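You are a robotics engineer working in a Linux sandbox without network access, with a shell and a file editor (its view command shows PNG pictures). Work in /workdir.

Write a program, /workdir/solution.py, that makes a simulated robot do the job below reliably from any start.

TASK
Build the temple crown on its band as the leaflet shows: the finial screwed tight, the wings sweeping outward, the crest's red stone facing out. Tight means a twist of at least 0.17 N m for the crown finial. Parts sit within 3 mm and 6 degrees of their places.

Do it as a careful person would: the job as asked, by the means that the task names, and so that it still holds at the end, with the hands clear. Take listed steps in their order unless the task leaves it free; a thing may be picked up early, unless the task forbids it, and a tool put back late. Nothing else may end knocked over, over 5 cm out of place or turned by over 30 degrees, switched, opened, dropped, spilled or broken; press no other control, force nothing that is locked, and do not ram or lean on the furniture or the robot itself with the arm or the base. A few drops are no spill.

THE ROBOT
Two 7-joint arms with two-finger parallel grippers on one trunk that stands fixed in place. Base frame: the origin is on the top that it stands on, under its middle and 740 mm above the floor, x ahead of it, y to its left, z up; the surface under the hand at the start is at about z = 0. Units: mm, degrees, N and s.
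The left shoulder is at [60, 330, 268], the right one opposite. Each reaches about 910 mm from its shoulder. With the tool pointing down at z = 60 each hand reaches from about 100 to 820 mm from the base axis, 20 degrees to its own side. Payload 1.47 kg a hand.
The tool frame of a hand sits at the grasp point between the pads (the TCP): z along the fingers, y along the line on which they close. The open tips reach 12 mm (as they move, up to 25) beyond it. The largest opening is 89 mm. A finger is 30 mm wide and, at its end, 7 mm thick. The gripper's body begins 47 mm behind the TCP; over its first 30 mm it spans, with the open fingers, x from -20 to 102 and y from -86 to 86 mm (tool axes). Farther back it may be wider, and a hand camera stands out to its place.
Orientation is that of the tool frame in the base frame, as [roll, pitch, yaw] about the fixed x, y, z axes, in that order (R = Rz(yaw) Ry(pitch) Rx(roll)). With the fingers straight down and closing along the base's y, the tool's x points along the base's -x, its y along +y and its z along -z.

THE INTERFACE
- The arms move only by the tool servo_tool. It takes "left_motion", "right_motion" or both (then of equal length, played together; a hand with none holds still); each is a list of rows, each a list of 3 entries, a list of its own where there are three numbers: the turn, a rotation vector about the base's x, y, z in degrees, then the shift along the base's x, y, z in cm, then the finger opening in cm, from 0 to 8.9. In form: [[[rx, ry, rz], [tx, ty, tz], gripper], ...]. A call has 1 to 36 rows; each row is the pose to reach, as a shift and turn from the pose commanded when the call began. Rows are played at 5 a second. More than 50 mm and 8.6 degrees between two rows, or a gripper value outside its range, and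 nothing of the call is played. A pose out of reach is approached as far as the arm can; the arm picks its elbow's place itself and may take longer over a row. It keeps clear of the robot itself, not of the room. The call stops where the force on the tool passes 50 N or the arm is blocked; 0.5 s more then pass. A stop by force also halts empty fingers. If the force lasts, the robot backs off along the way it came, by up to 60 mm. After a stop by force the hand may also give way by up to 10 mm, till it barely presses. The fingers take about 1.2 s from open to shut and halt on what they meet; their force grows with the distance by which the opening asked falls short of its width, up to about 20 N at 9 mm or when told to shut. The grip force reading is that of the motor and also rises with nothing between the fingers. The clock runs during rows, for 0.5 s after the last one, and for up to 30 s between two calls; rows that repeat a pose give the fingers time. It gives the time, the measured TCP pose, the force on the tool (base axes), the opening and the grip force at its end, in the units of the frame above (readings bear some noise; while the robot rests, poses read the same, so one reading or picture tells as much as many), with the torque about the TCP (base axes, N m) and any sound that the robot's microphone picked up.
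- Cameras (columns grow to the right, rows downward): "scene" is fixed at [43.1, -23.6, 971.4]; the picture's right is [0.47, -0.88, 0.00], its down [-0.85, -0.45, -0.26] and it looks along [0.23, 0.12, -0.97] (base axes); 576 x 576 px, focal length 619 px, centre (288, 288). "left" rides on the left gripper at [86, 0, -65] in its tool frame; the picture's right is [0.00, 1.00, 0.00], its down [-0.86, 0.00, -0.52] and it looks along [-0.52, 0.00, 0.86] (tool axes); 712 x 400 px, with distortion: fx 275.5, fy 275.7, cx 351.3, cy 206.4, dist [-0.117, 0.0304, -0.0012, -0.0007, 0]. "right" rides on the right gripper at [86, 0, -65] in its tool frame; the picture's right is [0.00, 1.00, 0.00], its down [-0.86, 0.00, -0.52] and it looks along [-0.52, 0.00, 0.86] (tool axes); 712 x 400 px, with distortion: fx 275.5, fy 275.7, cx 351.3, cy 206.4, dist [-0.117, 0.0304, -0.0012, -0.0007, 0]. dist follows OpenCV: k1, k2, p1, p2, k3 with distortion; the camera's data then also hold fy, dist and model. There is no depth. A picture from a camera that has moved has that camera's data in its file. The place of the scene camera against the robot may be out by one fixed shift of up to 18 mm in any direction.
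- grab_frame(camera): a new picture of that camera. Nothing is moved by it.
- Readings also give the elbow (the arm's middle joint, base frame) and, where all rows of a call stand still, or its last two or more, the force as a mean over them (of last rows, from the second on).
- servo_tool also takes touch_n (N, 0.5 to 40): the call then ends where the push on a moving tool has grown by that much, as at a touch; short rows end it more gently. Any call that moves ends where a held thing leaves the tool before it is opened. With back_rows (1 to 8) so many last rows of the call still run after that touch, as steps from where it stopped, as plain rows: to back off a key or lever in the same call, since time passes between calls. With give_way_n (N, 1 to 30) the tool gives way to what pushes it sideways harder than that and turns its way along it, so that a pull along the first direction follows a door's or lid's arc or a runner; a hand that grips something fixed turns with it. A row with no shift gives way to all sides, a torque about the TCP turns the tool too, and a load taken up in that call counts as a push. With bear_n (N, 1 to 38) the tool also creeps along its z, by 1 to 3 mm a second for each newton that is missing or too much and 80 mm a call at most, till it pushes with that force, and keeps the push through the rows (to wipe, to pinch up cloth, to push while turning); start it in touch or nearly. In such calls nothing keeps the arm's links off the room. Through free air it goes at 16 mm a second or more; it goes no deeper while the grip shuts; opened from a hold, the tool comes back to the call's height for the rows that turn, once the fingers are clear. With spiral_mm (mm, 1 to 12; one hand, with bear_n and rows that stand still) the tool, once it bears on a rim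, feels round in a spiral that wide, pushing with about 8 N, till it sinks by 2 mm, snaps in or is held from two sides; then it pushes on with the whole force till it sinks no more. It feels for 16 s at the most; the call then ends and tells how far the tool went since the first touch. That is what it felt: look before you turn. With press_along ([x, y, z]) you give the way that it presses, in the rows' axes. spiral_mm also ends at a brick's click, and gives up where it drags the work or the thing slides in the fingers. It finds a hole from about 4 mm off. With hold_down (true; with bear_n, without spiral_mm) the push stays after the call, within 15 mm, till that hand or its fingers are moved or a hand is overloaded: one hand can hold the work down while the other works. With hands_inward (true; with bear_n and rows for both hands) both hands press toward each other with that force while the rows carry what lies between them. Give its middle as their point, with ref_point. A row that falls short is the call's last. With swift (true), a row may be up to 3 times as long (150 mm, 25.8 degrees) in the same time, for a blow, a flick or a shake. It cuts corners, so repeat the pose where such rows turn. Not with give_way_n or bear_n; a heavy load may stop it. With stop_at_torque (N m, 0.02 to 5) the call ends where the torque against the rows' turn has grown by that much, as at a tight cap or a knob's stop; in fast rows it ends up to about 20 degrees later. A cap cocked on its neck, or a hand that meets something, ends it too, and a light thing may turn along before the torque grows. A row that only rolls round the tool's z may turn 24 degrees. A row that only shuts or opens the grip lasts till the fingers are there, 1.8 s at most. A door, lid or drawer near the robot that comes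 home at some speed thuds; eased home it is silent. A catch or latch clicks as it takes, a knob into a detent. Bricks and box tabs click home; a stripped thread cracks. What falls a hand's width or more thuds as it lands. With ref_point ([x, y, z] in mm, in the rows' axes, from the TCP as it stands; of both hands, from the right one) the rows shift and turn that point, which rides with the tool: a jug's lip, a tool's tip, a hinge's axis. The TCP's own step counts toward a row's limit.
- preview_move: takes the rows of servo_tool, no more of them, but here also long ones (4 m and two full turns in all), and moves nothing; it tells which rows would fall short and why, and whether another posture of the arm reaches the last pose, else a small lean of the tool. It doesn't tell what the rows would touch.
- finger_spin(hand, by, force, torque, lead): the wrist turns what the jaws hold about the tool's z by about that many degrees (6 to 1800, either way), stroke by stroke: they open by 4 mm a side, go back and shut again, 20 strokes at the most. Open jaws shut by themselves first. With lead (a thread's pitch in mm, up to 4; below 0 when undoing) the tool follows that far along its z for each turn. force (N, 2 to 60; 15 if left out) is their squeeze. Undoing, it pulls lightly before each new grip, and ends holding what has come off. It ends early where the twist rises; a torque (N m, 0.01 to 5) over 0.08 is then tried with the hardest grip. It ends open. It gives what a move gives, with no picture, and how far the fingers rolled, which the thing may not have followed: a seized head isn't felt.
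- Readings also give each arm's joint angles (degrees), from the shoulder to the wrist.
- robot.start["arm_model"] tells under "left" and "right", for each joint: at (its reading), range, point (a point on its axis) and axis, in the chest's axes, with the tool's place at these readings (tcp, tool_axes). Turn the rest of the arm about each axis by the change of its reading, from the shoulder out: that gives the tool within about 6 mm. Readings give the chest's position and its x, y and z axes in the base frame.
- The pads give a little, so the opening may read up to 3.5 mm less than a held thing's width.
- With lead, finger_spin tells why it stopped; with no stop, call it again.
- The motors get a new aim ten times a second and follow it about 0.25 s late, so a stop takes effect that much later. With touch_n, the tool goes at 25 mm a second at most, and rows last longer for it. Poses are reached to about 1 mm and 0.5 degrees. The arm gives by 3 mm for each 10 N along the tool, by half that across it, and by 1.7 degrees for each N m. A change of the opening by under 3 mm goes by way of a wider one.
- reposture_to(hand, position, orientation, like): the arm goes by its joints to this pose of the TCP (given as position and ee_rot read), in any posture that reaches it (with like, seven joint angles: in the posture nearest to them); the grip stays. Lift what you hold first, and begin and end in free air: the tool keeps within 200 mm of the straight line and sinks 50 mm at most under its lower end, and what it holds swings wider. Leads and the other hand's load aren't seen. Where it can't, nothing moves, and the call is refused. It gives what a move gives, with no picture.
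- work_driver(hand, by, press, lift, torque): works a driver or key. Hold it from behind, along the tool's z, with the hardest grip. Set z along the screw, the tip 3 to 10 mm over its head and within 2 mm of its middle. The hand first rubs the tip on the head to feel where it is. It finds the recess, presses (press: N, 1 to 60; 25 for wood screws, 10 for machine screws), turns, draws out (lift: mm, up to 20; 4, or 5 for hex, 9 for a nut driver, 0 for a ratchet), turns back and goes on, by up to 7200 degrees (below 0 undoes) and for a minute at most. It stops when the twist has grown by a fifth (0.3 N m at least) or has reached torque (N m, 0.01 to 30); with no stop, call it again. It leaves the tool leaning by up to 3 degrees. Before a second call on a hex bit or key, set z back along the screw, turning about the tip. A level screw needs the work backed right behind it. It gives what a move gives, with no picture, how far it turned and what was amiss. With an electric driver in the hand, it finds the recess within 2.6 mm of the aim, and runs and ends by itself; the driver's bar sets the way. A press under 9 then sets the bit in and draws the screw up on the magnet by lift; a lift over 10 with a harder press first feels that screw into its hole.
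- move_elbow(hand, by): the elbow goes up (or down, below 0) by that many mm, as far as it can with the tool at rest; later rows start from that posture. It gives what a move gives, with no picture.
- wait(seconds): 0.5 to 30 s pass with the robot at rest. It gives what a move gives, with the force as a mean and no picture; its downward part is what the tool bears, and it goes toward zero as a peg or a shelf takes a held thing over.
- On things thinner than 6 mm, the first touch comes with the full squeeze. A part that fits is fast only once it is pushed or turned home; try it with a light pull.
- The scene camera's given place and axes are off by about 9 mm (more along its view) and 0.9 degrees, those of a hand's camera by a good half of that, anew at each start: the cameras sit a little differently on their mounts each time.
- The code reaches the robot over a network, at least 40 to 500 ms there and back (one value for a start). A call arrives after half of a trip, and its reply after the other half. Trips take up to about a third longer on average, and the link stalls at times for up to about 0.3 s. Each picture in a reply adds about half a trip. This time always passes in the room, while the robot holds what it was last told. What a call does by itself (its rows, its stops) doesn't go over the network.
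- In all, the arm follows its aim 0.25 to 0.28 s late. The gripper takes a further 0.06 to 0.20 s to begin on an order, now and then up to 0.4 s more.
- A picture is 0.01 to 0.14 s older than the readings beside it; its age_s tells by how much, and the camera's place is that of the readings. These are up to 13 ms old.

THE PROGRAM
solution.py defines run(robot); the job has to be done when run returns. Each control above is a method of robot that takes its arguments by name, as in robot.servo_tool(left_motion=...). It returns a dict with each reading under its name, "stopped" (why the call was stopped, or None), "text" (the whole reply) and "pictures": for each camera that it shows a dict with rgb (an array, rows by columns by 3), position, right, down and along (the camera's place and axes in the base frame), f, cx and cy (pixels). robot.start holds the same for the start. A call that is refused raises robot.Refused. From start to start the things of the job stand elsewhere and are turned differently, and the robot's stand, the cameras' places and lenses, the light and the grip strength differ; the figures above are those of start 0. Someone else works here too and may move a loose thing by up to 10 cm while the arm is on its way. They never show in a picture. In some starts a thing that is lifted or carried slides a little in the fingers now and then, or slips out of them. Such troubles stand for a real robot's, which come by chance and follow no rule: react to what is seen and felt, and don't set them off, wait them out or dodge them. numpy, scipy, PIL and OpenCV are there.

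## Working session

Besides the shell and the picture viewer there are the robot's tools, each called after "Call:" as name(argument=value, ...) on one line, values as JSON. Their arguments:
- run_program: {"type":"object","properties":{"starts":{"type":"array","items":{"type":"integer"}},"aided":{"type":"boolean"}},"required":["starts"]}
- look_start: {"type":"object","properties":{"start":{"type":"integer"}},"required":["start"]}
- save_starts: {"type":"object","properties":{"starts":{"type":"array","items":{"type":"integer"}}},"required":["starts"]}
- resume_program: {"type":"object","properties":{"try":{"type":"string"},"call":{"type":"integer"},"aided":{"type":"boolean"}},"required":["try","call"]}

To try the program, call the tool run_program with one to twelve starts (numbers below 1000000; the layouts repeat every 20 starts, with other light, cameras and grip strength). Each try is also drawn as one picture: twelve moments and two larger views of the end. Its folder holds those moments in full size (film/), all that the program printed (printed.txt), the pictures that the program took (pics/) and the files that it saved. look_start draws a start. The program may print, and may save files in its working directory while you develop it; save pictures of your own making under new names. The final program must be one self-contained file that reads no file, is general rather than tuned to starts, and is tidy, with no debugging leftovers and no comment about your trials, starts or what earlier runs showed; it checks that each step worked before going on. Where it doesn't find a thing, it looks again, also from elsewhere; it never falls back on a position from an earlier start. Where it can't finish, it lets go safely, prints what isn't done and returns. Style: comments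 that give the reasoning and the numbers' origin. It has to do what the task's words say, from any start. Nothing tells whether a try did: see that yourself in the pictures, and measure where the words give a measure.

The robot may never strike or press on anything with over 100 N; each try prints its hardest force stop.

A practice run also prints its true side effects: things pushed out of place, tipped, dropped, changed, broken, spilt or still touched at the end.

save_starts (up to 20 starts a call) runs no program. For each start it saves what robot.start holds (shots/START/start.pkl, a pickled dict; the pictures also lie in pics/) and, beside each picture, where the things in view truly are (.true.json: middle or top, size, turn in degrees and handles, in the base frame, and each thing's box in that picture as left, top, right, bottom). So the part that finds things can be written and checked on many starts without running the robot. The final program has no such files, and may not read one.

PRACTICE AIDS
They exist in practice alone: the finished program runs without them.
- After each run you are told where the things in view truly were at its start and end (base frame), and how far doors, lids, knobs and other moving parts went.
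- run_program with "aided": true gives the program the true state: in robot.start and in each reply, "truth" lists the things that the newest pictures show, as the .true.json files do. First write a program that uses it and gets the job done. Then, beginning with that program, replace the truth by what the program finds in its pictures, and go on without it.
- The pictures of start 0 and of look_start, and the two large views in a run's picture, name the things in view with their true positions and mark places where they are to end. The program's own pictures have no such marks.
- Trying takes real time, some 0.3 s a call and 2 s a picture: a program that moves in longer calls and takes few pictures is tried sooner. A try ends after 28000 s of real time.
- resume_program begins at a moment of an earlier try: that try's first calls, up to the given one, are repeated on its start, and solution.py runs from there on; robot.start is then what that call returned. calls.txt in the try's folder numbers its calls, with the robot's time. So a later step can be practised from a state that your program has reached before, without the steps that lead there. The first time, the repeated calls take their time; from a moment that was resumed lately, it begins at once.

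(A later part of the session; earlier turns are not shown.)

View /workdir/runs/002_start1/pics/000_scene.png

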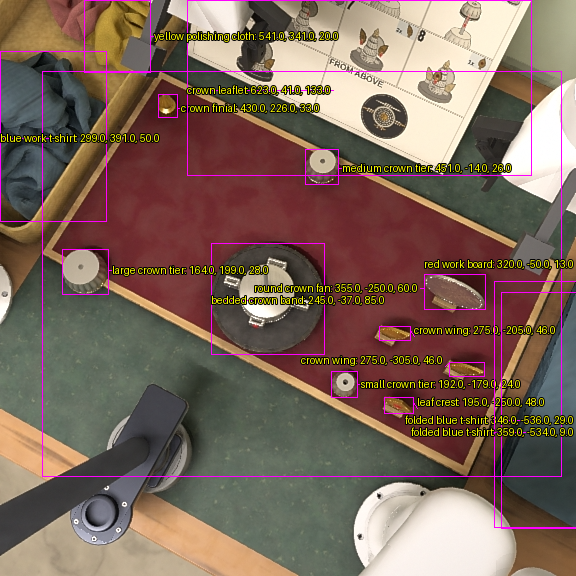

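```bash
cd /workdir; cat > tab.py <<'E'
import json,pickle
for s in range(20):
    T={}
    for c in ['scene','left','right']:
        for t in json.load(open(f'shots/{s}/pics/000_{c}.true.json'))['things']:
            T.setdefault((t['name'],tuple(t['centre'])),[t,[]])[1].append(c[0])
    d=pickle.load(open(f'shots/{s}/start.pkl','rb'))
    p=d['pictures']['scene']
    print('== start',s,'scene',p['position'],p['along'],p['f'],p['rgb'].shape,'L',d['left_position'],'R',d['right_position'],d['chest position'],d['arm_model']['left']['point'][0])
    for (n,c),(t,cs) in T.items():
        if 'crown' in n or 'crest' in n or 'board' in n:
            print('  %-20s'%n,c,t.get('size'),'yaw',t.get('yaw'),'tilt',t.get('tilt'),t.get('foot_top_z'),''.join(cs))
    print('   others:',[(n,c) for (n,c) in T if not('crown' in n or 'crest' in n or 'board' in n)])
E
python3 tab.py
```

```text
== start 0 scene [ 43.1 -23.6 971.4] [ 0.2307  0.1218 -0.9654] 619.0 (576, 576, 3) L [382.8, 260.1, 307.5] R [371.4, -124.6, 313.1] [-0.0, 0.2, 267.9] [60.0, 330.0, 0.0]
  bedded crown band    (300.0, 64.0, 85.0) [150.0, 150.0, 146.0] yaw 149.0 tilt 0 [12.0, 158.0] slr
  large crown tier     (276.0, 313.0, 28.0) [56.0, 56.0, 31.0] yaw 8.0 tilt 0 [12.0, 43.0] slr
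  medium crown tier    (148.0, 207.0, 21.0) [44.0, 44.0, 27.0] yaw -132.0 tilt 24 [-4.0, 47.0] slr
  small crown tier     (109.0, -74.0, 12.0) [32.0, 32.0, 23.0] yaw -55.0 tilt 180 [0.0, 23.0] slr
  round crown fan      (355.0, -150.0, 60.0) [82.0, 4.0, 94.0] yaw -90.0 tilt 0 [13.0, 107.0] slr
  leaf crest           (195.0, -150.0, 48.0) [39.0, 4.0, 69.0] yaw -90.0 tilt 0 [13.0, 82.0] slr
  crown wing           (275.0, -105.0, 46.0) [36.0, 4.0, 65.0] yaw -90.0 tilt 0 [13.0, 78.0] slr
  crown wing           (275.0, -205.0, 46.0) [36.0, 4.0, 65.0] yaw -90.0 tilt 0 [13.0, 78.0] slr
  crown finial         (423.0, 228.0, 33.0) [25.0, 25.0, 42.0] yaw 144.0 tilt 0 [12.0, 54.0] slr
  red work board       (320.0, 50.0, 13.0) [640.0, 320.0, 26.0] yaw -90.0 tilt 0 [0.0, 26.0] slr
  crown leaflet        (610.0, 56.0, 133.0) [420.0, 193.0, 265.0] yaw -89.0 tilt 0 [0.0, 265.0] slr
   others: [('blue work t-shirt', (299.0, 490.0, 50.0)), ('yellow polishing cloth', (541.0, 441.0, 20.0)), ('washing basket', (385.0, 494.0, 30.0)), ('folded blue t-shirt', (345.0, -436.0, 29.0)), ('pink polishing cloth', (539.0, 544.0, 27.0))]
== start 1 scene [  41.  -167.5  965.5] [ 0.2346  0.1242 -0.9641] 724.8 (576, 576, 3) L [380.6, 91.7, 355.8] R [383.7, -258.9, 334.9] [-0.1, 0.0, 268.1] [60.0, 330.0, 0.0]
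  bedded crown band    (245.0, -37.0, 85.0) [150.0, 150.0, 146.0] yaw -80.0 tilt 0 [12.0, 158.0] slr
  large crown tier     (164.0, 199.0, 28.0) [56.0, 56.0, 31.0] yaw -70.0 tilt 0 [12.0, 43.0] slr
  medium crown tier    (451.0, -14.0, 26.0) [44.0, 44.0, 27.0] yaw -57.0 tilt 0 [12.0, 39.0] slr
  small crown tier     (192.0, -179.0, 24.0) [32.0, 32.0, 23.0] yaw -120.0 tilt 0 [12.0, 35.0] slr
  round crown fan      (355.0, -250.0, 60.0) [82.0, 4.0, 94.0] yaw -90.0 tilt 0 [13.0, 107.0] slr
  leaf crest           (195.0, -250.0, 48.0) [39.0, 4.0, 69.0] yaw -90.0 tilt 0 [13.0, 82.0] slr
  crown wing           (275.0, -205.0, 46.0) [36.0, 4.0, 65.0] yaw -90.0 tilt 0 [13.0, 78.0] slr
  crown wing           (275.0, -305.0, 46.0) [36.0, 4.0, 65.0] yaw -90.0 tilt 0 [13.0, 78.0] slr
  crown finial         (430.0, 226.0, 33.0) [25.0, 25.0, 42.0] yaw -70.0 tilt 0 [12.0, 54.0] slr
  crown leaflet        (623.0, 41.0, 133.0) [420.0, 193.0, 265.0] yaw -90.0 tilt 0 [0.0, 265.0] slr
  red work board       (320.0, -50.0, 13.0) [640.0, 320.0, 26.0] yaw -90.0 tilt 0 [0.0, 26.0] slr
   others: [('folded blue t-shirt', (346.0, -536.0, 29.0)), ('folded blue t-shirt', (359.0, -534.0, 9.0)), ('blue work t-shirt', (299.0, 391.0, 50.0)), ('yellow polishing cloth', (541.0, 341.0, 20.0))]
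== start 2 scene [-160.7  370.4  801.8] [ 0.4367 -0.4749 -0.764 ] 645.9 (576, 576, 3) L [374.4, 114.1, 363.6] R [417.0, -200.8, 262.9] [-0.1, 0.0, 268.1] [60.0, 330.0, 0.0]
  bedded crown band    (207.0, -38.0, 85.0) [150.0, 150.0, 146.0] yaw -60.0 tilt 0 [12.0, 158.0] slr
  large crown tier     (365.0, 97.0, 28.0) [56.0, 56.0, 31.0] yaw 126.0 tilt 0 [12.0, 43.0] slr
  medium crown tier    (148.0, 156.0, 21.0) [44.0, 44.0, 27.0] yaw -65.0 tilt 25 [-4.0, 46.0] slr
  small crown tier     (406.0, 244.0, 24.0) [32.0, 32.0, 23.0] yaw -70.0 tilt 0 [12.0, 35.0] slr
  round crown fan      (355.0, -250.0, 60.0) [82.0, 4.0, 94.0] yaw -90.0 tilt 0 [13.0, 107.0] slr
  leaf crest           (195.0, -250.0, 48.0) [39.0, 4.0, 69.0] yaw -90.0 tilt 0 [13.0, 82.0] slr
  crown wing           (275.0, -205.0, 46.0) [36.0, 4.0, 65.0] yaw -90.0 tilt 0 [13.0, 78.0] slr
  crown wing           (275.0, -305.0, 46.0) [36.0, 4.0, 65.0] yaw -90.0 tilt 0 [13.0, 78.0] slr
  crown finial         (247.0, 197.0, 33.0) [25.0, 25.0, 42.0] yaw -126.0 tilt 0 [12.0, 54.0] slr
  crown leaflet        (602.0, -83.0, 133.0) [420.0, 193.0, 265.0] yaw -92.0 tilt 0 [0.0, 265.0] slr
  red work board       (320.0, -50.0, 13.0) [640.0, 320.0, 26.0] yaw -90.0 tilt 0 [0.0, 26.0] slr
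   others: [('folded blue t-shirt', (346.0, -536.0, 29.0)), ('folded blue t-shirt', (359.0, -534.0, 9.0)), ('blue work t-shirt', (299.0, 391.0, 50.0)), ('yellow polishing cloth', (541.0, 341.0, 20.0)), ('washing basket', (385.0, 394.0, 30.0))]
== start 3 scene [  65.  -212.8  983.2] [ 0.1316  0.2942 -0.9466] 587.9 (576, 576, 3) L [493.3, 310.2, 271.2] R [443.9, -130.2, 292.1] [0.1, -0.1, 267.9] [60.0, 330.0, 0.0]
  bedded crown band    (336.0, 40.0, 85.0) [150.0, 150.0, 146.0] yaw -63.0 tilt 0 [12.0, 158.0] slr
  large crown tier     (278.0, 306.0, 28.0) [56.0, 56.0, 31.0] yaw 24.0 tilt 0 [12.0, 43.0] slr
  medium crown tier    (130.0, 140.0, 14.0) [44.0, 44.0, 27.0] yaw 134.0 tilt 0 [0.0, 27.0] slr
  small crown tier     (268.0, 174.0, 24.0) [32.0, 32.0, 23.0] yaw -172.0 tilt 0 [12.0, 35.0] slr
  round crown fan      (355.0, -150.0, 60.0) [82.0, 4.0, 94.0] yaw -90.0 tilt 0 [13.0, 107.0] slr
  leaf crest           (195.0, -150.0, 48.0) [39.0, 4.0, 69.0] yaw -90.0 tilt 0 [13.0, 82.0] slr
  crown wing           (275.0, -105.0, 46.0) [36.0, 4.0, 65.0] yaw -90.0 tilt 0 [13.0, 78.0] slr
  crown wing           (275.0, -205.0, 46.0) [36.0, 4.0, 65.0] yaw -90.0 tilt 0 [13.0, 78.0] slr
  crown finial         (418.0, 216.0, 33.0) [25.0, 25.0, 42.0] yaw -21.0 tilt 0 [12.0, 54.0] slr
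  crown leaflet        (610.0, -25.0, 133.0) [420.0, 193.0, 265.0] yaw -90.0 tilt 0 [0.0, 265.0] slr
  red work board       (320.0, 50.0, 13.0) [640.0, 320.0, 26.0] yaw -90.0 tilt 0 [0.0, 26.0] slr
   others: [('yellow polishing cloth', (541.0, 441.0, 20.0)), ('washing basket', (385.0, 494.0, 30.0)), ('pink polishing cloth', (539.0, 544.0, 27.0)), ('blue work t-shirt', (299.0, 490.0, 50.0)), ('folded blue t-shirt', (345.0, -436.0, 29.0))]
== start 4 scene [ -99.7 -437.7  790.4] [ 0.4219  0.4984 -0.7573] 635.9 (576, 576, 3) L [462.0, 28.8, 324.4] R [383.3, -259.4, 294.4] [0.0, -0.0, 268.0] [60.0, 330.0, 0.0]
  bedded crown band    (198.0, -62.0, 85.0) [150.0, 150.0, 146.0] yaw 123.0 tilt 0 [12.0, 158.0] slr
  large crown tier     (130.0, 145.0, 16.0) [56.0, 56.0, 31.0] yaw 55.0 tilt 0 [0.0, 31.0] slr
  medium crown tier    (394.0, -16.0, 26.0) [44.0, 44.0, 27.0] yaw -17.0 tilt 0 [12.0, 39.0] slr
  small crown tier     (417.0, 132.0, 24.0) [32.0, 32.0, 23.0] yaw -150.0 tilt 0 [12.0, 35.0] slr
  round crown fan      (355.0, -250.0, 60.0) [82.0, 4.0, 94.0] yaw -90.0 tilt 0 [13.0, 107.0] slr
  leaf crest           (195.0, -250.0, 48.0) [39.0, 4.0, 69.0] yaw -90.0 tilt 0 [13.0, 82.0] slr
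  crown wing           (275.0, -205.0, 46.0) [36.0, 4.0, 65.0] yaw -90.0 tilt 0 [13.0, 78.0] slr
  crown wing           (275.0, -305.0, 46.0) [36.0, 4.0, 65.0] yaw -90.0 tilt 0 [13.0, 78.0] slr
  crown finial         (253.0, 182.0, 33.0) [25.0, 25.0, 42.0] yaw -147.0 tilt 0 [12.0, 54.0] slr
  crown leaflet        (606.0, -92.0, 133.0) [420.0, 193.0, 265.0] yaw -93.0 tilt 0 [0.0, 265.0] slr
  red work board       (320.0, -50.0, 13.0) [640.0, 320.0, 26.0] yaw -90.0 tilt 0 [0.0, 26.0] slr
   others: [('folded blue t-shirt', (346.0, -536.0, 29.0)), ('folded blue t-shirt', (359.0, -534.0, 9.0)), ('yellow polishing cloth', (541.0, 341.0, 20.0))]
== start 5 scene [-136.9  337.7  838.5] [ 0.4292 -0.4627 -0.7757] 682.2 (576, 576, 3) L [382.6, 83.4, 298.9] R [468.9, -338.2, 278.0] [0.1, -0.1, 268.0] [60.0, 330.0, 0.0]
  bedded crown band    (246.0, -83.0, 85.0) [150.0, 150.0, 146.0] yaw 14.0 tilt 0 [12.0, 158.0] slr
  large crown tier     (371.0, 109.0, 28.0) [56.0, 56.0, 31.0] yaw 168.0 tilt 0 [12.0, 43.0] slr
  medium crown tier    (147.0, 90.0, 21.0) [44.0, 44.0, 27.0] yaw -22.0 tilt 24 [-3.0, 45.0] slr
  small crown tier     (363.0, 215.0, 24.0) [32.0, 32.0, 23.0] yaw -86.0 tilt 0 [12.0, 35.0] slr
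  round crown fan      (355.0, -250.0, 60.0) [82.0, 4.0, 94.0] yaw -90.0 tilt 0 [13.0, 107.0] slr
  leaf crest           (195.0, -250.0, 48.0) [39.0, 4.0, 69.0] yaw -90.0 tilt 0 [13.0, 82.0] slr
  crown wing           (275.0, -205.0, 46.0) [36.0, 4.0, 65.0] yaw -90.0 tilt 0 [13.0, 78.0] slr
  crown wing           (275.0, -305.0, 46.0) [36.0, 4.0, 65.0] yaw -90.0 tilt 0 [13.0, 78.0] slr
  crown finial         (191.0, 157.0, 33.0) [25.0, 25.0, 42.0] yaw -82.0 tilt 0 [12.0, 54.0] slr
  crown leaflet        (598.0, -15.0, 133.0) [420.0, 193.0, 265.0] yaw -90.0 tilt 0 [0.0, 265.0] slr
  red work board       (320.0, -50.0, 13.0) [640.0, 320.0, 26.0] yaw -90.0 tilt 0 [0.0, 26.0] slr
   others: [('folded blue t-shirt', (346.0, -536.0, 29.0)), ('folded blue t-shirt', (359.0, -534.0, 9.0)), ('blue work t-shirt', (299.0, 391.0, 50.0)), ('yellow polishing cloth', (541.0, 341.0, 20.0)), ('washing basket', (385.0, 394.0, 30.0))]
== start 6 scene [  38.9   -1.5 1045.5] [ 0.1686 -0.0526 -0.9843] 591.4 (576, 576, 3) L [386.7, 60.4, 311.2] R [298.5, -651.8, 281.5] [0.1, 0.2, 268.0] [60.0, 330.0, 0.0]
  bedded crown band    (311.0, -62.0, 85.0) [150.0, 150.0, 146.0] yaw -68.0 tilt 0 [12.0, 158.0] slr
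  large crown tier     (131.0, -102.0, 21.0) [56.0, 56.0, 31.0] yaw 8.0 tilt 13 [-1.0, 43.0] slr
  medium crown tier    (134.0, 59.0, 14.0) [44.0, 44.0, 27.0] yaw -57.0 tilt 0 [0.0, 27.0] slr
  small crown tier     (315.0, 126.0, 24.0) [32.0, 32.0, 23.0] yaw 134.0 tilt 0 [12.0, 35.0] slr
  round crown fan      (355.0, -250.0, 60.0) [82.0, 4.0, 94.0] yaw -90.0 tilt 0 [13.0, 107.0] slr
  leaf crest           (195.0, -250.0, 48.0) [39.0, 4.0, 69.0] yaw -90.0 tilt 0 [13.0, 82.0] slr
  crown wing           (275.0, -205.0, 46.0) [36.0, 4.0, 65.0] yaw -90.0 tilt 0 [13.0, 78.0] slr
  crown wing           (275.0, -305.0, 46.0) [36.0, 4.0, 65.0] yaw -90.0 tilt 0 [13.0, 78.0] slr
  crown finial         (235.0, 220.0, 33.0) [25.0, 25.0, 42.0] yaw -94.0 tilt 0 [12.0, 54.0] slr
  red work board       (320.0, -50.0, 13.0) [640.0, 320.0, 26.0] yaw -90.0 tilt 0 [0.0, 26.0] slr
  crown leaflet        (601.0, -105.0, 133.0) [420.0, 193.0, 265.0] yaw -90.0 tilt 0 [0.0, 265.0] slr
   others: [('folded blue t-shirt', (345.0, -536.0, 29.0)), ('folded blue t-shirt', (359.0, -534.0, 9.0)), ('yellow polishing cloth', (541.0, 341.0, 20.0)), ('blue work t-shirt', (299.0, 390.0, 50.0)), ('washing basket', (385.0, 394.0, 30.0))]
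== start 7 scene [101.3 -10.1 999.8] [ 0.0895 -0.0492 -0.9948] 549.6 (576, 576, 3) L [447.4, 117.9, 285.6] R [404.0, -225.7, 298.3] [-0.0, 0.0, 267.9] [60.0, 330.0, 0.0]
  bedded crown band    (260.0, -50.0, 85.0) [150.0, 150.0, 146.0] yaw -90.0 tilt 0 [12.0, 158.0] slr
  large crown tier     (445.0, -58.0, 28.0) [56.0, 56.0, 31.0] yaw 45.0 tilt 0 [12.0, 43.0] slr
  medium crown tier    (137.0, 101.0, 14.0) [44.0, 44.0, 27.0] yaw 62.0 tilt 0 [0.0, 27.0] slr
  small crown tier     (352.0, 63.0, 24.0) [32.0, 32.0, 23.0] yaw 156.0 tilt 0 [12.0, 35.0] slr
  round crown fan      (355.0, -250.0, 60.0) [82.0, 4.0, 94.0] yaw -90.0 tilt 0 [13.0, 107.0] slr
  leaf crest           (195.0, -250.0, 48.0) [39.0, 4.0, 69.0] yaw -90.0 tilt 0 [13.0, 82.0] slr
  crown wing           (275.0, -205.0, 46.0) [36.0, 4.0, 65.0] yaw -90.0 tilt 0 [13.0, 78.0] slr
  crown wing           (275.0, -305.0, 46.0) [36.0, 4.0, 65.0] yaw -90.0 tilt 0 [13.0, 78.0] slr
  crown finial         (163.0, 236.0, 33.0) [25.0, 25.0, 42.0] yaw -48.0 tilt 0 [12.0, 54.0] slr
  crown leaflet        (604.0, 3.0, 133.0) [420.0, 193.0, 265.0] yaw -89.0 tilt 0 [0.0, 265.0] slr
  red work board       (320.0, -50.0, 13.0) [640.0, 320.0, 26.0] yaw -90.0 tilt 0 [0.0, 26.0] slr
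   others: [('yellow polishing cloth', (541.0, 341.0, 20.0)), ('washing basket', (385.0, 394.0, 30.0)), ('blue work t-shirt', (299.0, 391.0, 50.0)), ('folded blue t-shirt', (346.0, -536.0, 29.0)), ('folded blue t-shirt', (359.0, -534.0, 9.0))]
== start 8 scene [-101.4  314.4  844. ] [ 0.4219 -0.3701 -0.8276] 621.0 (576, 576, 3) L [410.3, 214.2, 328.3] R [362.8, -147.6, 344.9] [-0.1, -0.0, 267.9] [60.0, 330.0, 0.0]
  bedded crown band    (190.0, 10.0, 85.0) [150.0, 150.0, 146.0] yaw 34.0 tilt 0 [12.0, 158.0] slr
  large crown tier     (399.0, 5.0, 28.0) [56.0, 56.0, 31.0] yaw -59.0 tilt 0 [12.0, 43.0] slr
  medium crown tier    (213.0, 165.0, 26.0) [44.0, 44.0, 27.0] yaw -36.0 tilt 0 [12.0, 39.0] slr
  small crown tier     (310.0, -131.0, 24.0) [32.0, 32.0, 23.0] yaw -170.0 tilt 0 [12.0, 35.0] slr
  round crown fan      (355.0, -200.0, 60.0) [82.0, 4.0, 94.0] yaw -90.0 tilt 0 [13.0, 107.0] slr
  leaf crest           (195.0, -200.0, 48.0) [39.0, 4.0, 69.0] yaw -90.0 tilt 0 [13.0, 82.0] slr
  crown wing           (275.0, -155.0, 46.0) [36.0, 4.0, 65.0] yaw -90.0 tilt 0 [13.0, 78.0] slr
  crown wing           (275.0, -255.0, 46.0) [36.0, 4.0, 65.0] yaw -90.0 tilt 0 [13.0, 78.0] slr
  crown finial         (438.0, 168.0, 33.0) [25.0, 25.0, 42.0] yaw -87.0 tilt 0 [12.0, 54.0] slr
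  crown leaflet        (594.0, 17.0, 133.0) [420.0, 193.0, 265.0] yaw -90.0 tilt 0 [0.0, 265.0] slr
  red work board       (320.0, 0.0, 13.0) [640.0, 320.0, 26.0] yaw -90.0 tilt 0 [0.0, 26.0] slr
   others: [('yellow polishing cloth', (541.0, 391.0, 20.0)), ('blue work t-shirt', (299.0, 441.0, 50.0)), ('washing basket', (385.0, 444.0, 30.0)), ('pink polishing cloth', (539.0, 495.0, 27.0))]
== start 9 scene [-46.  200.4 956.8] [ 0.2962 -0.2277 -0.9276] 675.0 (576, 576, 3) L [439.0, 146.1, 269.9] R [347.5, -180.5, 339.0] [-0.1, -0.1, 268.1] [60.0, 330.0, 0.0]
  bedded crown band    (272.0, 46.0, 85.0) [150.0, 150.0, 146.0] yaw -5.0 tilt 0 [12.0, 158.0] slr
  large crown tier     (426.0, -91.0, 28.0) [56.0, 56.0, 31.0] yaw 133.0 tilt 0 [12.0, 43.0] slr
  medium crown tier    (123.0, 46.0, 14.0) [44.0, 44.0, 27.0] yaw -59.0 tilt 0 [0.0, 27.0] slr
  small crown tier     (392.0, 119.0, 24.0) [32.0, 32.0, 23.0] yaw 94.0 tilt 0 [12.0, 35.0] slr
  round crown fan      (355.0, -200.0, 60.0) [82.0, 4.0, 94.0] yaw -90.0 tilt 0 [13.0, 107.0] slr
  leaf crest           (195.0, -200.0, 48.0) [39.0, 4.0, 69.0] yaw -90.0 tilt 0 [13.0, 82.0] slr
  crown wing           (275.0, -155.0, 46.0) [36.0, 4.0, 65.0] yaw -90.0 tilt 0 [13.0, 78.0] slr
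  crown wing           (275.0, -255.0, 46.0) [36.0, 4.0, 65.0] yaw -90.0 tilt 0 [13.0, 78.0] slr
  crown finial         (266.0, 245.0, 33.0) [25.0, 25.0, 42.0] yaw -132.0 tilt 0 [12.0, 54.0] slr
  crown leaflet        (603.0, 37.0, 133.0) [420.0, 193.0, 265.0] yaw -91.0 tilt 0 [0.0, 265.0] slr
  red work board       (320.0, 0.0, 13.0) [640.0, 320.0, 26.0] yaw -90.0 tilt 0 [0.0, 26.0] slr
   others: [('yellow polishing cloth', (541.0, 391.0, 20.0)), ('washing basket', (385.0, 444.0, 30.0)), ('blue work t-shirt', (299.0, 440.0, 50.0)), ('folded blue t-shirt', (345.0, -486.0, 29.0)), ('pink polishing cloth', (539.0, 494.0, 27.0))]
== start 10 scene [119.1 662.2 585.6] [ 0.2139 -0.7983 -0.5629] 634.5 (576, 576, 3) L [410.1, 214.3, 265.0] R [363.2, -146.4, 316.5] [-0.1, 0.1, 268.0] [60.0, 330.0, 0.0]
  bedded crown band    (372.0, 6.0, 85.0) [150.0, 150.0, 146.0] yaw -179.0 tilt 0 [12.0, 158.0] slr
  large crown tier     (139.0, 110.0, 22.0) [56.0, 56.0, 31.0] yaw 175.0 tilt 16 [-1.0, 45.0] slr
  medium crown tier    (340.0, 170.0, 26.0) [44.0, 44.0, 27.0] yaw -141.0 tilt 0 [12.0, 39.0] slr
  small crown tier     (395.0, 274.0, 24.0) [32.0, 32.0, 23.0] yaw 45.0 tilt 0 [12.0, 35.0] slr
  round crown fan      (355.0, -150.0, 60.0) [82.0, 4.0, 94.0] yaw -90.0 tilt 0 [13.0, 107.0] slr
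  leaf crest           (195.0, -150.0, 48.0) [39.0, 4.0, 69.0] yaw -90.0 tilt 0 [13.0, 82.0] slr
  crown wing           (275.0, -105.0, 46.0) [36.0, 4.0, 65.0] yaw -90.0 tilt 0 [13.0, 78.0] slr
  crown wing           (275.0, -205.0, 46.0) [36.0, 4.0, 65.0] yaw -90.0 tilt 0 [13.0, 78.0] slr
  crown finial         (251.0, 131.0, 33.0) [25.0, 25.0, 42.0] yaw -36.0 tilt 0 [12.0, 54.0] slr
  crown leaflet        (603.0, 52.0, 133.0) [420.0, 193.0, 265.0] yaw -89.0 tilt 0 [0.0, 265.0] slr
  red work board       (320.0, 50.0, 13.0) [640.0, 320.0, 26.0] yaw -90.0 tilt 0 [0.0, 26.0] slr
   others: [('yellow polishing cloth', (541.0, 441.0, 20.0)), ('blue work t-shirt', (299.0, 491.0, 50.0)), ('washing basket', (385.0, 494.0, 30.0)), ('folded blue t-shirt', (346.0, -436.0, 29.0)), ('folded blue t-shirt', (359.0, -434.0, 9.0))]
== start 11 scene [  55.1 -152.5  985. ] [ 0.2024  0.0728 -0.9766] 575.8 (576, 576, 3) L [316.7, 48.9, 372.6] R [388.1, -251.8, 316.9] [-0.2, 0.0, 267.9] [60.0, 330.0, 0.0]
  bedded crown band    (167.0, -112.0, 85.0) [150.0, 150.0, 146.0] yaw -105.0 tilt 0 [12.0, 158.0] slr
  large crown tier     (350.0, -127.0, 28.0) [56.0, 56.0, 31.0] yaw 7.0 tilt 0 [12.0, 43.0] slr
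  medium crown tier    (124.0, 46.0, 14.0) [44.0, 44.0, 27.0] yaw -126.0 tilt 0 [0.0, 27.0] slr
  small crown tier     (177.0, 173.0, 24.0) [32.0, 32.0, 23.0] yaw -9.0 tilt 0 [12.0, 35.0] slr
  round crown fan      (355.0, -250.0, 60.0) [82.0, 4.0, 94.0] yaw -90.0 tilt 0 [13.0, 107.0] slr
  leaf crest           (195.0, -250.0, 48.0) [39.0, 4.0, 69.0] yaw -90.0 tilt 0 [13.0, 82.0] slr
  crown wing           (275.0, -205.0, 46.0) [36.0, 4.0, 65.0] yaw -90.0 tilt 0 [13.0, 78.0] slr
  crown wing           (275.0, -305.0, 46.0) [36.0, 4.0, 65.0] yaw -90.0 tilt 0 [13.0, 78.0] slr
  crown finial         (398.0, 241.0, 33.0) [25.0, 25.0, 42.0] yaw -104.0 tilt 0 [12.0, 54.0] slr
  red work board       (320.0, -50.0, 13.0) [640.0, 320.0, 26.0] yaw -90.0 tilt 0 [0.0, 26.0] slr
  crown leaflet        (608.0, -37.0, 133.0) [420.0, 193.0, 265.0] yaw -88.0 tilt 0 [0.0, 265.0] slr
   others: [('folded blue t-shirt', (346.0, -536.0, 29.0)), ('folded blue t-shirt', (359.0, -534.0, 9.0))]
== start 12 scene [ 31.  596.4 645.7] [ 0.3656 -0.652  -0.6643] 791.3 (576, 576, 3) L [447.8, 116.7, 287.3] R [343.9, -186.9, 343.8] [0.1, 0.1, 268.0] [60.0, 330.0, 0.0]
  bedded crown band    (222.0, -73.0, 85.0) [150.0, 150.0, 146.0] yaw 104.0 tilt 0 [12.0, 158.0] slr
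  large crown tier     (415.0, 93.0, 28.0) [56.0, 56.0, 31.0] yaw 179.0 tilt 0 [12.0, 43.0] slr
  medium crown tier    (389.0, 230.0, 26.0) [44.0, 44.0, 27.0] yaw 116.0 tilt 0 [12.0, 39.0] slr
  small crown tier     (412.0, -42.0, 24.0) [32.0, 32.0, 23.0] yaw -118.0 tilt 0 [12.0, 35.0] slr
  round crown fan      (355.0, -250.0, 60.0) [82.0, 4.0, 94.0] yaw -90.0 tilt 0 [13.0, 107.0] slr
  leaf crest           (195.0, -250.0, 48.0) [39.0, 4.0, 69.0] yaw -90.0 tilt 0 [13.0, 82.0] slr
  crown wing           (275.0, -205.0, 46.0) [36.0, 4.0, 65.0] yaw -90.0 tilt 0 [13.0, 78.0] slr
  crown wing           (275.0, -305.0, 46.0) [36.0, 4.0, 65.0] yaw -90.0 tilt 0 [13.0, 78.0] slr
  crown finial         (427.0, 155.0, 33.0) [25.0, 25.0, 42.0] yaw -88.0 tilt 0 [12.0, 54.0] slr
  crown leaflet        (609.0, -100.0, 133.0) [420.0, 193.0, 265.0] yaw -91.0 tilt 0 [0.0, 265.0] slr
  red work board       (320.0, -50.0, 13.0) [640.0, 320.0, 26.0] yaw -90.0 tilt 0 [0.0, 26.0] slr
   others: [('yellow polishing cloth', (541.0, 341.0, 20.0)), ('washing basket', (385.0, 394.0, 30.0)), ('blue work t-shirt', (299.0, 390.0, 50.0)), ('pink polishing cloth', (539.0, 444.0, 27.0))]
== start 13 scene [-141.  -302.4  848.5] [ 0.4715  0.3672 -0.8018] 726.1 (576, 576, 3) L [438.4, 147.9, 263.5] R [345.4, -184.6, 340.1] [0.0, -0.0, 268.0] [60.0, 330.0, 0.0]
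  bedded crown band    (184.0, -17.0, 85.0) [150.0, 150.0, 146.0] yaw 16.0 tilt 0 [12.0, 158.0] slr
  large crown tier     (406.0, 166.0, 28.0) [56.0, 56.0, 31.0] yaw 82.0 tilt 0 [12.0, 43.0] slr
  medium crown tier    (415.0, -59.0, 26.0) [44.0, 44.0, 27.0] yaw -84.0 tilt 0 [12.0, 39.0] slr
  small crown tier     (123.0, 145.0, 12.0) [32.0, 32.0, 23.0] yaw 81.0 tilt 0 [0.0, 23.0] slr
  round crown fan      (355.0, -200.0, 60.0) [82.0, 4.0, 94.0] yaw -90.0 tilt 0 [13.0, 107.0] slr
  leaf crest           (195.0, -200.0, 48.0) [39.0, 4.0, 69.0] yaw -90.0 tilt 0 [13.0, 82.0] slr
  crown wing           (275.0, -155.0, 46.0) [36.0, 4.0, 65.0] yaw -90.0 tilt 0 [13.0, 78.0] slr
  crown wing           (275.0, -255.0, 46.0) [36.0, 4.0, 65.0] yaw -90.0 tilt 0 [13.0, 78.0] slr
  crown finial         (244.0, 298.0, 33.0) [25.0, 25.0, 42.0] yaw 106.0 tilt 0 [12.0, 54.0] slr
  red work board       (320.0, 0.0, 13.0) [640.0, 320.0, 26.0] yaw -90.0 tilt 0 [0.0, 26.0] slr
  crown leaflet        (600.0, -69.0, 133.0) [420.0, 193.0, 265.0] yaw -92.0 tilt 0 [0.0, 265.0] slr
   others: [('yellow polishing cloth', (541.0, 391.0, 20.0)), ('washing basket', (385.0, 444.0, 30.0)), ('blue work t-shirt', (299.0, 440.0, 50.0)), ('pink polishing cloth', (539.0, 494.0, 27.0)), ('folded blue t-shirt', (345.0, -486.0, 29.0))]
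== start 14 scene [-82.3  -1.2 761.2] [ 0.4592 -0.0069 -0.8883] 266.2 (576, 576, 3) L [438.4, 148.1, 291.1] R [408.6, -217.6, 268.5] [-0.2, 0.1, 268.0] [60.0, 330.0, 0.0]
  bedded crown band    (380.0, 137.0, 85.0) [150.0, 150.0, 146.0] yaw 171.0 tilt 0 [12.0, 158.0] slr
  large crown tier     (169.0, 182.0, 28.0) [56.0, 56.0, 31.0] yaw -163.0 tilt 0 [12.0, 43.0] slr
  medium crown tier    (440.0, 5.0, 26.0) [44.0, 44.0, 27.0] yaw 65.0 tilt 0 [12.0, 39.0] slr
  small crown tier     (102.0, -97.0, 12.0) [32.0, 32.0, 23.0] yaw 53.0 tilt 0 [0.0, 23.0] slr
  round crown fan      (355.0, -250.0, 60.0) [82.0, 4.0, 94.0] yaw -90.0 tilt 0 [13.0, 107.0] slr
  leaf crest           (195.0, -250.0, 48.0) [39.0, 4.0, 69.0] yaw -90.0 tilt 0 [13.0, 82.0] slr
  crown wing           (275.0, -205.0, 46.0) [36.0, 4.0, 65.0] yaw -90.0 tilt 0 [13.0, 78.0] slr
  crown wing           (275.0, -305.0, 46.0) [36.0, 4.0, 65.0] yaw -90.0 tilt 0 [13.0, 78.0] slr
  crown finial         (122.0, 109.0, 21.0) [25.0, 25.0, 42.0] yaw -67.0 tilt 0 [0.0, 42.0] slr
  crown leaflet        (610.0, -16.0, 133.0) [420.0, 193.0, 265.0] yaw -87.0 tilt 0 [0.0, 265.0] slr
  red work board       (320.0, -50.0, 13.0) [640.0, 320.0, 26.0] yaw -90.0 tilt 0 [0.0, 26.0] slr
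   others: [('yellow polishing cloth', (541.0, 341.0, 20.0)), ('blue work t-shirt', (299.0, 391.0, 50.0)), ('washing basket', (385.0, 394.0, 30.0)), ('folded blue t-shirt', (346.0, -536.0, 29.0)), ('pink polishing cloth', (539.0, 445.0, 27.0))]
== start 15 scene [ 121.8 -788.2  416.3] [ 0.2429  0.9106 -0.3345] 758.1 (576, 576, 3) L [388.4, 50.2, 282.7] R [332.2, -207.0, 347.6] [-0.1, 0.0, 268.0] [60.0, 330.0, 0.0]
  bedded crown band    (163.0, -89.0, 85.0) [150.0, 150.0, 146.0] yaw -178.0 tilt 0 [12.0, 158.0] slr
  large crown tier     (452.0, -55.0, 28.0) [56.0, 56.0, 31.0] yaw 61.0 tilt 0 [12.0, 43.0] slr
  medium crown tier    (329.0, 217.0, 26.0) [44.0, 44.0, 27.0] yaw -80.0 tilt 0 [12.0, 39.0] slr
  small crown tier     (231.0, 245.0, 24.0) [32.0, 32.0, 23.0] yaw 57.0 tilt 0 [12.0, 35.0] slr
  round crown fan      (355.0, -250.0, 60.0) [82.0, 4.0, 94.0] yaw -90.0 tilt 0 [13.0, 107.0] slr
  leaf crest           (195.0, -250.0, 48.0) [39.0, 4.0, 69.0] yaw -90.0 tilt 0 [13.0, 82.0] slr
  crown wing           (275.0, -205.0, 46.0) [36.0, 4.0, 65.0] yaw -90.0 tilt 0 [13.0, 78.0] slr
  crown wing           (275.0, -305.0, 46.0) [36.0, 4.0, 65.0] yaw -90.0 tilt 0 [13.0, 78.0] slr
  crown finial         (275.0, 111.0, 33.0) [25.0, 25.0, 42.0] yaw -103.0 tilt 0 [12.0, 54.0] slr
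  red work board       (320.0, -50.0, 13.0) [640.0, 320.0, 26.0] yaw -90.0 tilt 0 [0.0, 26.0] slr
  crown leaflet        (612.0, -29.0, 133.0) [420.0, 193.0, 265.0] yaw -88.0 tilt 0 [0.0, 265.0] slr
   others: [('yellow polishing cloth', (541.0, 341.0, 20.0)), ('blue work t-shirt', (299.0, 391.0, 50.0)), ('washing basket', (385.0, 394.0, 30.0))]
== start 16 scene [ -33.2   90.4 1280.5] [ 0.2632 -0.1275 -0.9563] 791.3 (576, 576, 3) L [490.1, 86.1, 303.3] R [450.9, -355.0, 283.8] [-0.2, 0.0, 268.0] [60.0, 330.0, 0.0]
  bedded crown band    (382.0, -89.0, 85.0) [150.0, 150.0, 146.0] yaw 80.0 tilt 0 [12.0, 158.0] slr
  large crown tier     (163.0, -74.0, 28.0) [56.0, 56.0, 31.0] yaw -96.0 tilt 0 [12.0, 43.0] slr
  medium crown tier    (274.0, 41.0, 26.0) [44.0, 44.0, 27.0] yaw -99.0 tilt 0 [12.0, 39.0] slr
  small crown tier     (426.0, 201.0, 24.0) [32.0, 32.0, 23.0] yaw -7.0 tilt 0 [12.0, 35.0] slr
  round crown fan      (355.0, -250.0, 60.0) [82.0, 4.0, 94.0] yaw -90.0 tilt 0 [13.0, 107.0] slr
  leaf crest           (195.0, -250.0, 48.0) [39.0, 4.0, 69.0] yaw -90.0 tilt 0 [13.0, 82.0] slr
  crown wing           (275.0, -205.0, 46.0) [36.0, 4.0, 65.0] yaw -90.0 tilt 0 [13.0, 78.0] slr
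  crown wing           (275.0, -305.0, 46.0) [36.0, 4.0, 65.0] yaw -90.0 tilt 0 [13.0, 78.0] slr
  crown finial         (244.0, 188.0, 33.0) [25.0, 25.0, 42.0] yaw -157.0 tilt 0 [12.0, 54.0] slr
  crown leaflet        (611.0, -21.0, 133.0) [420.0, 193.0, 265.0] yaw -89.0 tilt 0 [0.0, 265.0] slr
  red work board       (320.0, -50.0, 13.0) [640.0, 320.0, 26.0] yaw -90.0 tilt 0 [0.0, 26.0] slr
   others: [('folded blue t-shirt', (345.0, -536.0, 29.0)), ('folded blue t-shirt', (359.0, -534.0, 9.0)), ('yellow polishing cloth', (541.0, 341.0, 20.0)), ('washing basket', (385.0, 394.0, 30.0)), ('blue work t-shirt', (299.0, 390.0, 50.0))]
== start 17 scene [ 68.7  67.  964.8] [ 0.1871 -0.1963 -0.9625] 542.9 (576, 576, 3) L [462.7, 9.7, 321.8] R [404.6, -496.9, 302.4] [0.1, -0.0, 268.1] [60.0, 330.0, 0.0]
  bedded crown band    (379.0, -162.0, 85.0) [150.0, 150.0, 146.0] yaw 64.0 tilt 0 [12.0, 158.0] slr
  large crown tier     (450.0, -5.0, 28.0) [56.0, 56.0, 31.0] yaw 124.0 tilt 0 [12.0, 43.0] slr
  medium crown tier    (125.0, 18.0, 14.0) [44.0, 44.0, 27.0] yaw 125.0 tilt 0 [0.0, 27.0] slr
  small crown tier     (204.0, -192.0, 24.0) [32.0, 32.0, 23.0] yaw -64.0 tilt 0 [12.0, 35.0] slr
  round crown fan      (355.0, -350.0, 60.0) [82.0, 4.0, 94.0] yaw -90.0 tilt 0 [13.0, 107.0] slr
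  leaf crest           (195.0, -350.0, 48.0) [39.0, 4.0, 69.0] yaw -90.0 tilt 0 [13.0, 82.0] slr
  crown wing           (275.0, -305.0, 46.0) [36.0, 4.0, 65.0] yaw -90.0 tilt 0 [13.0, 78.0] slr
  crown wing           (275.0, -405.0, 46.0) [36.0, 4.0, 65.0] yaw -90.0 tilt 0 [13.0, 78.0] slr
  crown finial         (280.0, 115.0, 33.0) [25.0, 25.0, 42.0] yaw -168.0 tilt 0 [12.0, 54.0] slr
  crown leaflet        (610.0, -157.0, 133.0) [420.0, 193.0, 265.0] yaw -91.0 tilt 0 [0.0, 265.0] slr
  red work board       (320.0, -150.0, 13.0) [640.0, 320.0, 26.0] yaw -90.0 tilt 0 [0.0, 26.0] slr
   others: [('folded blue t-shirt', (345.0, -636.0, 29.0)), ('folded blue t-shirt', (359.0, -634.0, 9.0)), ('yellow polishing cloth', (541.0, 241.0, 20.0)), ('washing basket', (385.0, 294.0, 30.0)), ('blue work t-shirt', (299.0, 290.0, 50.0))]
== start 18 scene [-82.8   8.3 761.2] [ 0.4565  0.0491 -0.8884] 281.3 (576, 576, 3) L [430.1, 171.2, 278.4] R [429.7, -172.2, 269.5] [-0.0, 0.1, 267.9] [60.0, 330.0, 0.0]
  bedded crown band    (370.0, 37.0, 85.0) [150.0, 150.0, 146.0] yaw -85.0 tilt 0 [12.0, 158.0] slr
  large crown tier     (385.0, 291.0, 28.0) [56.0, 56.0, 31.0] yaw -156.0 tilt 0 [12.0, 43.0] slr
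  medium crown tier    (168.0, 56.0, 26.0) [44.0, 44.0, 27.0] yaw -14.0 tilt 0 [12.0, 39.0] slr
  small crown tier     (115.0, -102.0, 12.0) [32.0, 32.0, 23.0] yaw 92.0 tilt 0 [0.0, 23.0] slr
  round crown fan      (355.0, -150.0, 60.0) [82.0, 4.0, 94.0] yaw -90.0 tilt 0 [13.0, 107.0] slr
  leaf crest           (195.0, -150.0, 48.0) [39.0, 4.0, 69.0] yaw -90.0 tilt 0 [13.0, 82.0] slr
  crown wing           (275.0, -105.0, 46.0) [36.0, 4.0, 65.0] yaw -90.0 tilt 0 [13.0, 78.0] slr
  crown wing           (275.0, -205.0, 46.0) [36.0, 4.0, 65.0] yaw -90.0 tilt 0 [13.0, 78.0] slr
  crown finial         (132.0, 150.0, 21.0) [25.0, 25.0, 42.0] yaw -27.0 tilt 0 [0.0, 42.0] slr
  crown leaflet        (618.0, 57.0, 133.0) [420.0, 193.0, 265.0] yaw -91.0 tilt 0 [0.0, 265.0] slr
  red work board       (320.0, 50.0, 13.0) [640.0, 320.0, 26.0] yaw -90.0 tilt 0 [0.0, 26.0] slr
   others: [('folded blue t-shirt', (346.0, -436.0, 29.0)), ('folded blue t-shirt', (359.0, -434.0, 9.0)), ('yellow polishing cloth', (541.0, 441.0, 20.0)), ('blue work t-shirt', (299.0, 491.0, 50.0)), ('washing basket', (385.0, 494.0, 30.0))]
== start 19 scene [  76.5   65.7 1029.4] [ 0.1495 -0.1675 -0.9745] 565.1 (576, 576, 3) L [385.8, 67.7, 336.0] R [280.8, -664.2, 295.1] [0.1, -0.0, 268.0] [60.0, 330.0, 0.0]
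  bedded crown band    (342.0, -89.0, 85.0) [150.0, 150.0, 146.0] yaw 104.0 tilt 0 [12.0, 158.0] slr
  large crown tier     (133.0, 9.0, 22.0) [56.0, 56.0, 31.0] yaw 170.0 tilt 13 [-1.0, 44.0] slr
  medium crown tier    (230.0, 157.0, 26.0) [44.0, 44.0, 27.0] yaw 47.0 tilt 0 [12.0, 39.0] slr
  small crown tier     (341.0, -228.0, 24.0) [32.0, 32.0, 23.0] yaw -96.0 tilt 0 [12.0, 35.0] slr
  round crown fan      (355.0, -300.0, 60.0) [82.0, 4.0, 94.0] yaw -90.0 tilt 0 [13.0, 107.0] slr
  leaf crest           (195.0, -300.0, 48.0) [39.0, 4.0, 69.0] yaw -90.0 tilt 0 [13.0, 82.0] slr
  crown wing           (275.0, -255.0, 46.0) [36.0, 4.0, 65.0] yaw -90.0 tilt 0 [13.0, 78.0] slr
  crown wing           (275.0, -355.0, 46.0) [36.0, 4.0, 65.0] yaw -90.0 tilt 0 [13.0, 78.0] slr
  crown finial         (294.0, 132.0, 33.0) [25.0, 25.0, 42.0] yaw 81.0 tilt 0 [12.0, 54.0] slr
  red work board       (320.0, -100.0, 13.0) [640.0, 320.0, 26.0] yaw -90.0 tilt 0 [0.0, 26.0] slr
  crown leaflet        (608.0, -179.0, 133.0) [420.0, 193.0, 265.0] yaw -90.0 tilt 0 [0.0, 265.0] slr
   others: [('folded blue t-shirt', (345.0, -586.0, 29.0)), ('folded blue t-shirt', (359.0, -584.0, 9.0)), ('blue work t-shirt', (299.0, 340.0, 50.0)), ('yellow polishing cloth', (541.0, 291.0, 20.0)), ('washing basket', (385.0, 344.0, 30.0))]
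```

```bash
cd /workdir; mkdir -p view; python3 -c "
import cv2,numpy as np
for k in range(0,20,6):
    ims=[cv2.resize(cv2.imread(f'shots/{s}/pics/000_scene.png'),(576,576)) if s<20 else np.zeros((576,576,3),np.uint8) for s in range(k,k+6)]
    cv2.imwrite(f'view/scenes{k}.png',np.vstack([np.hstack(ims[:3]),np.hstack(ims[3:])]))
"
```

```text
(no output)
```

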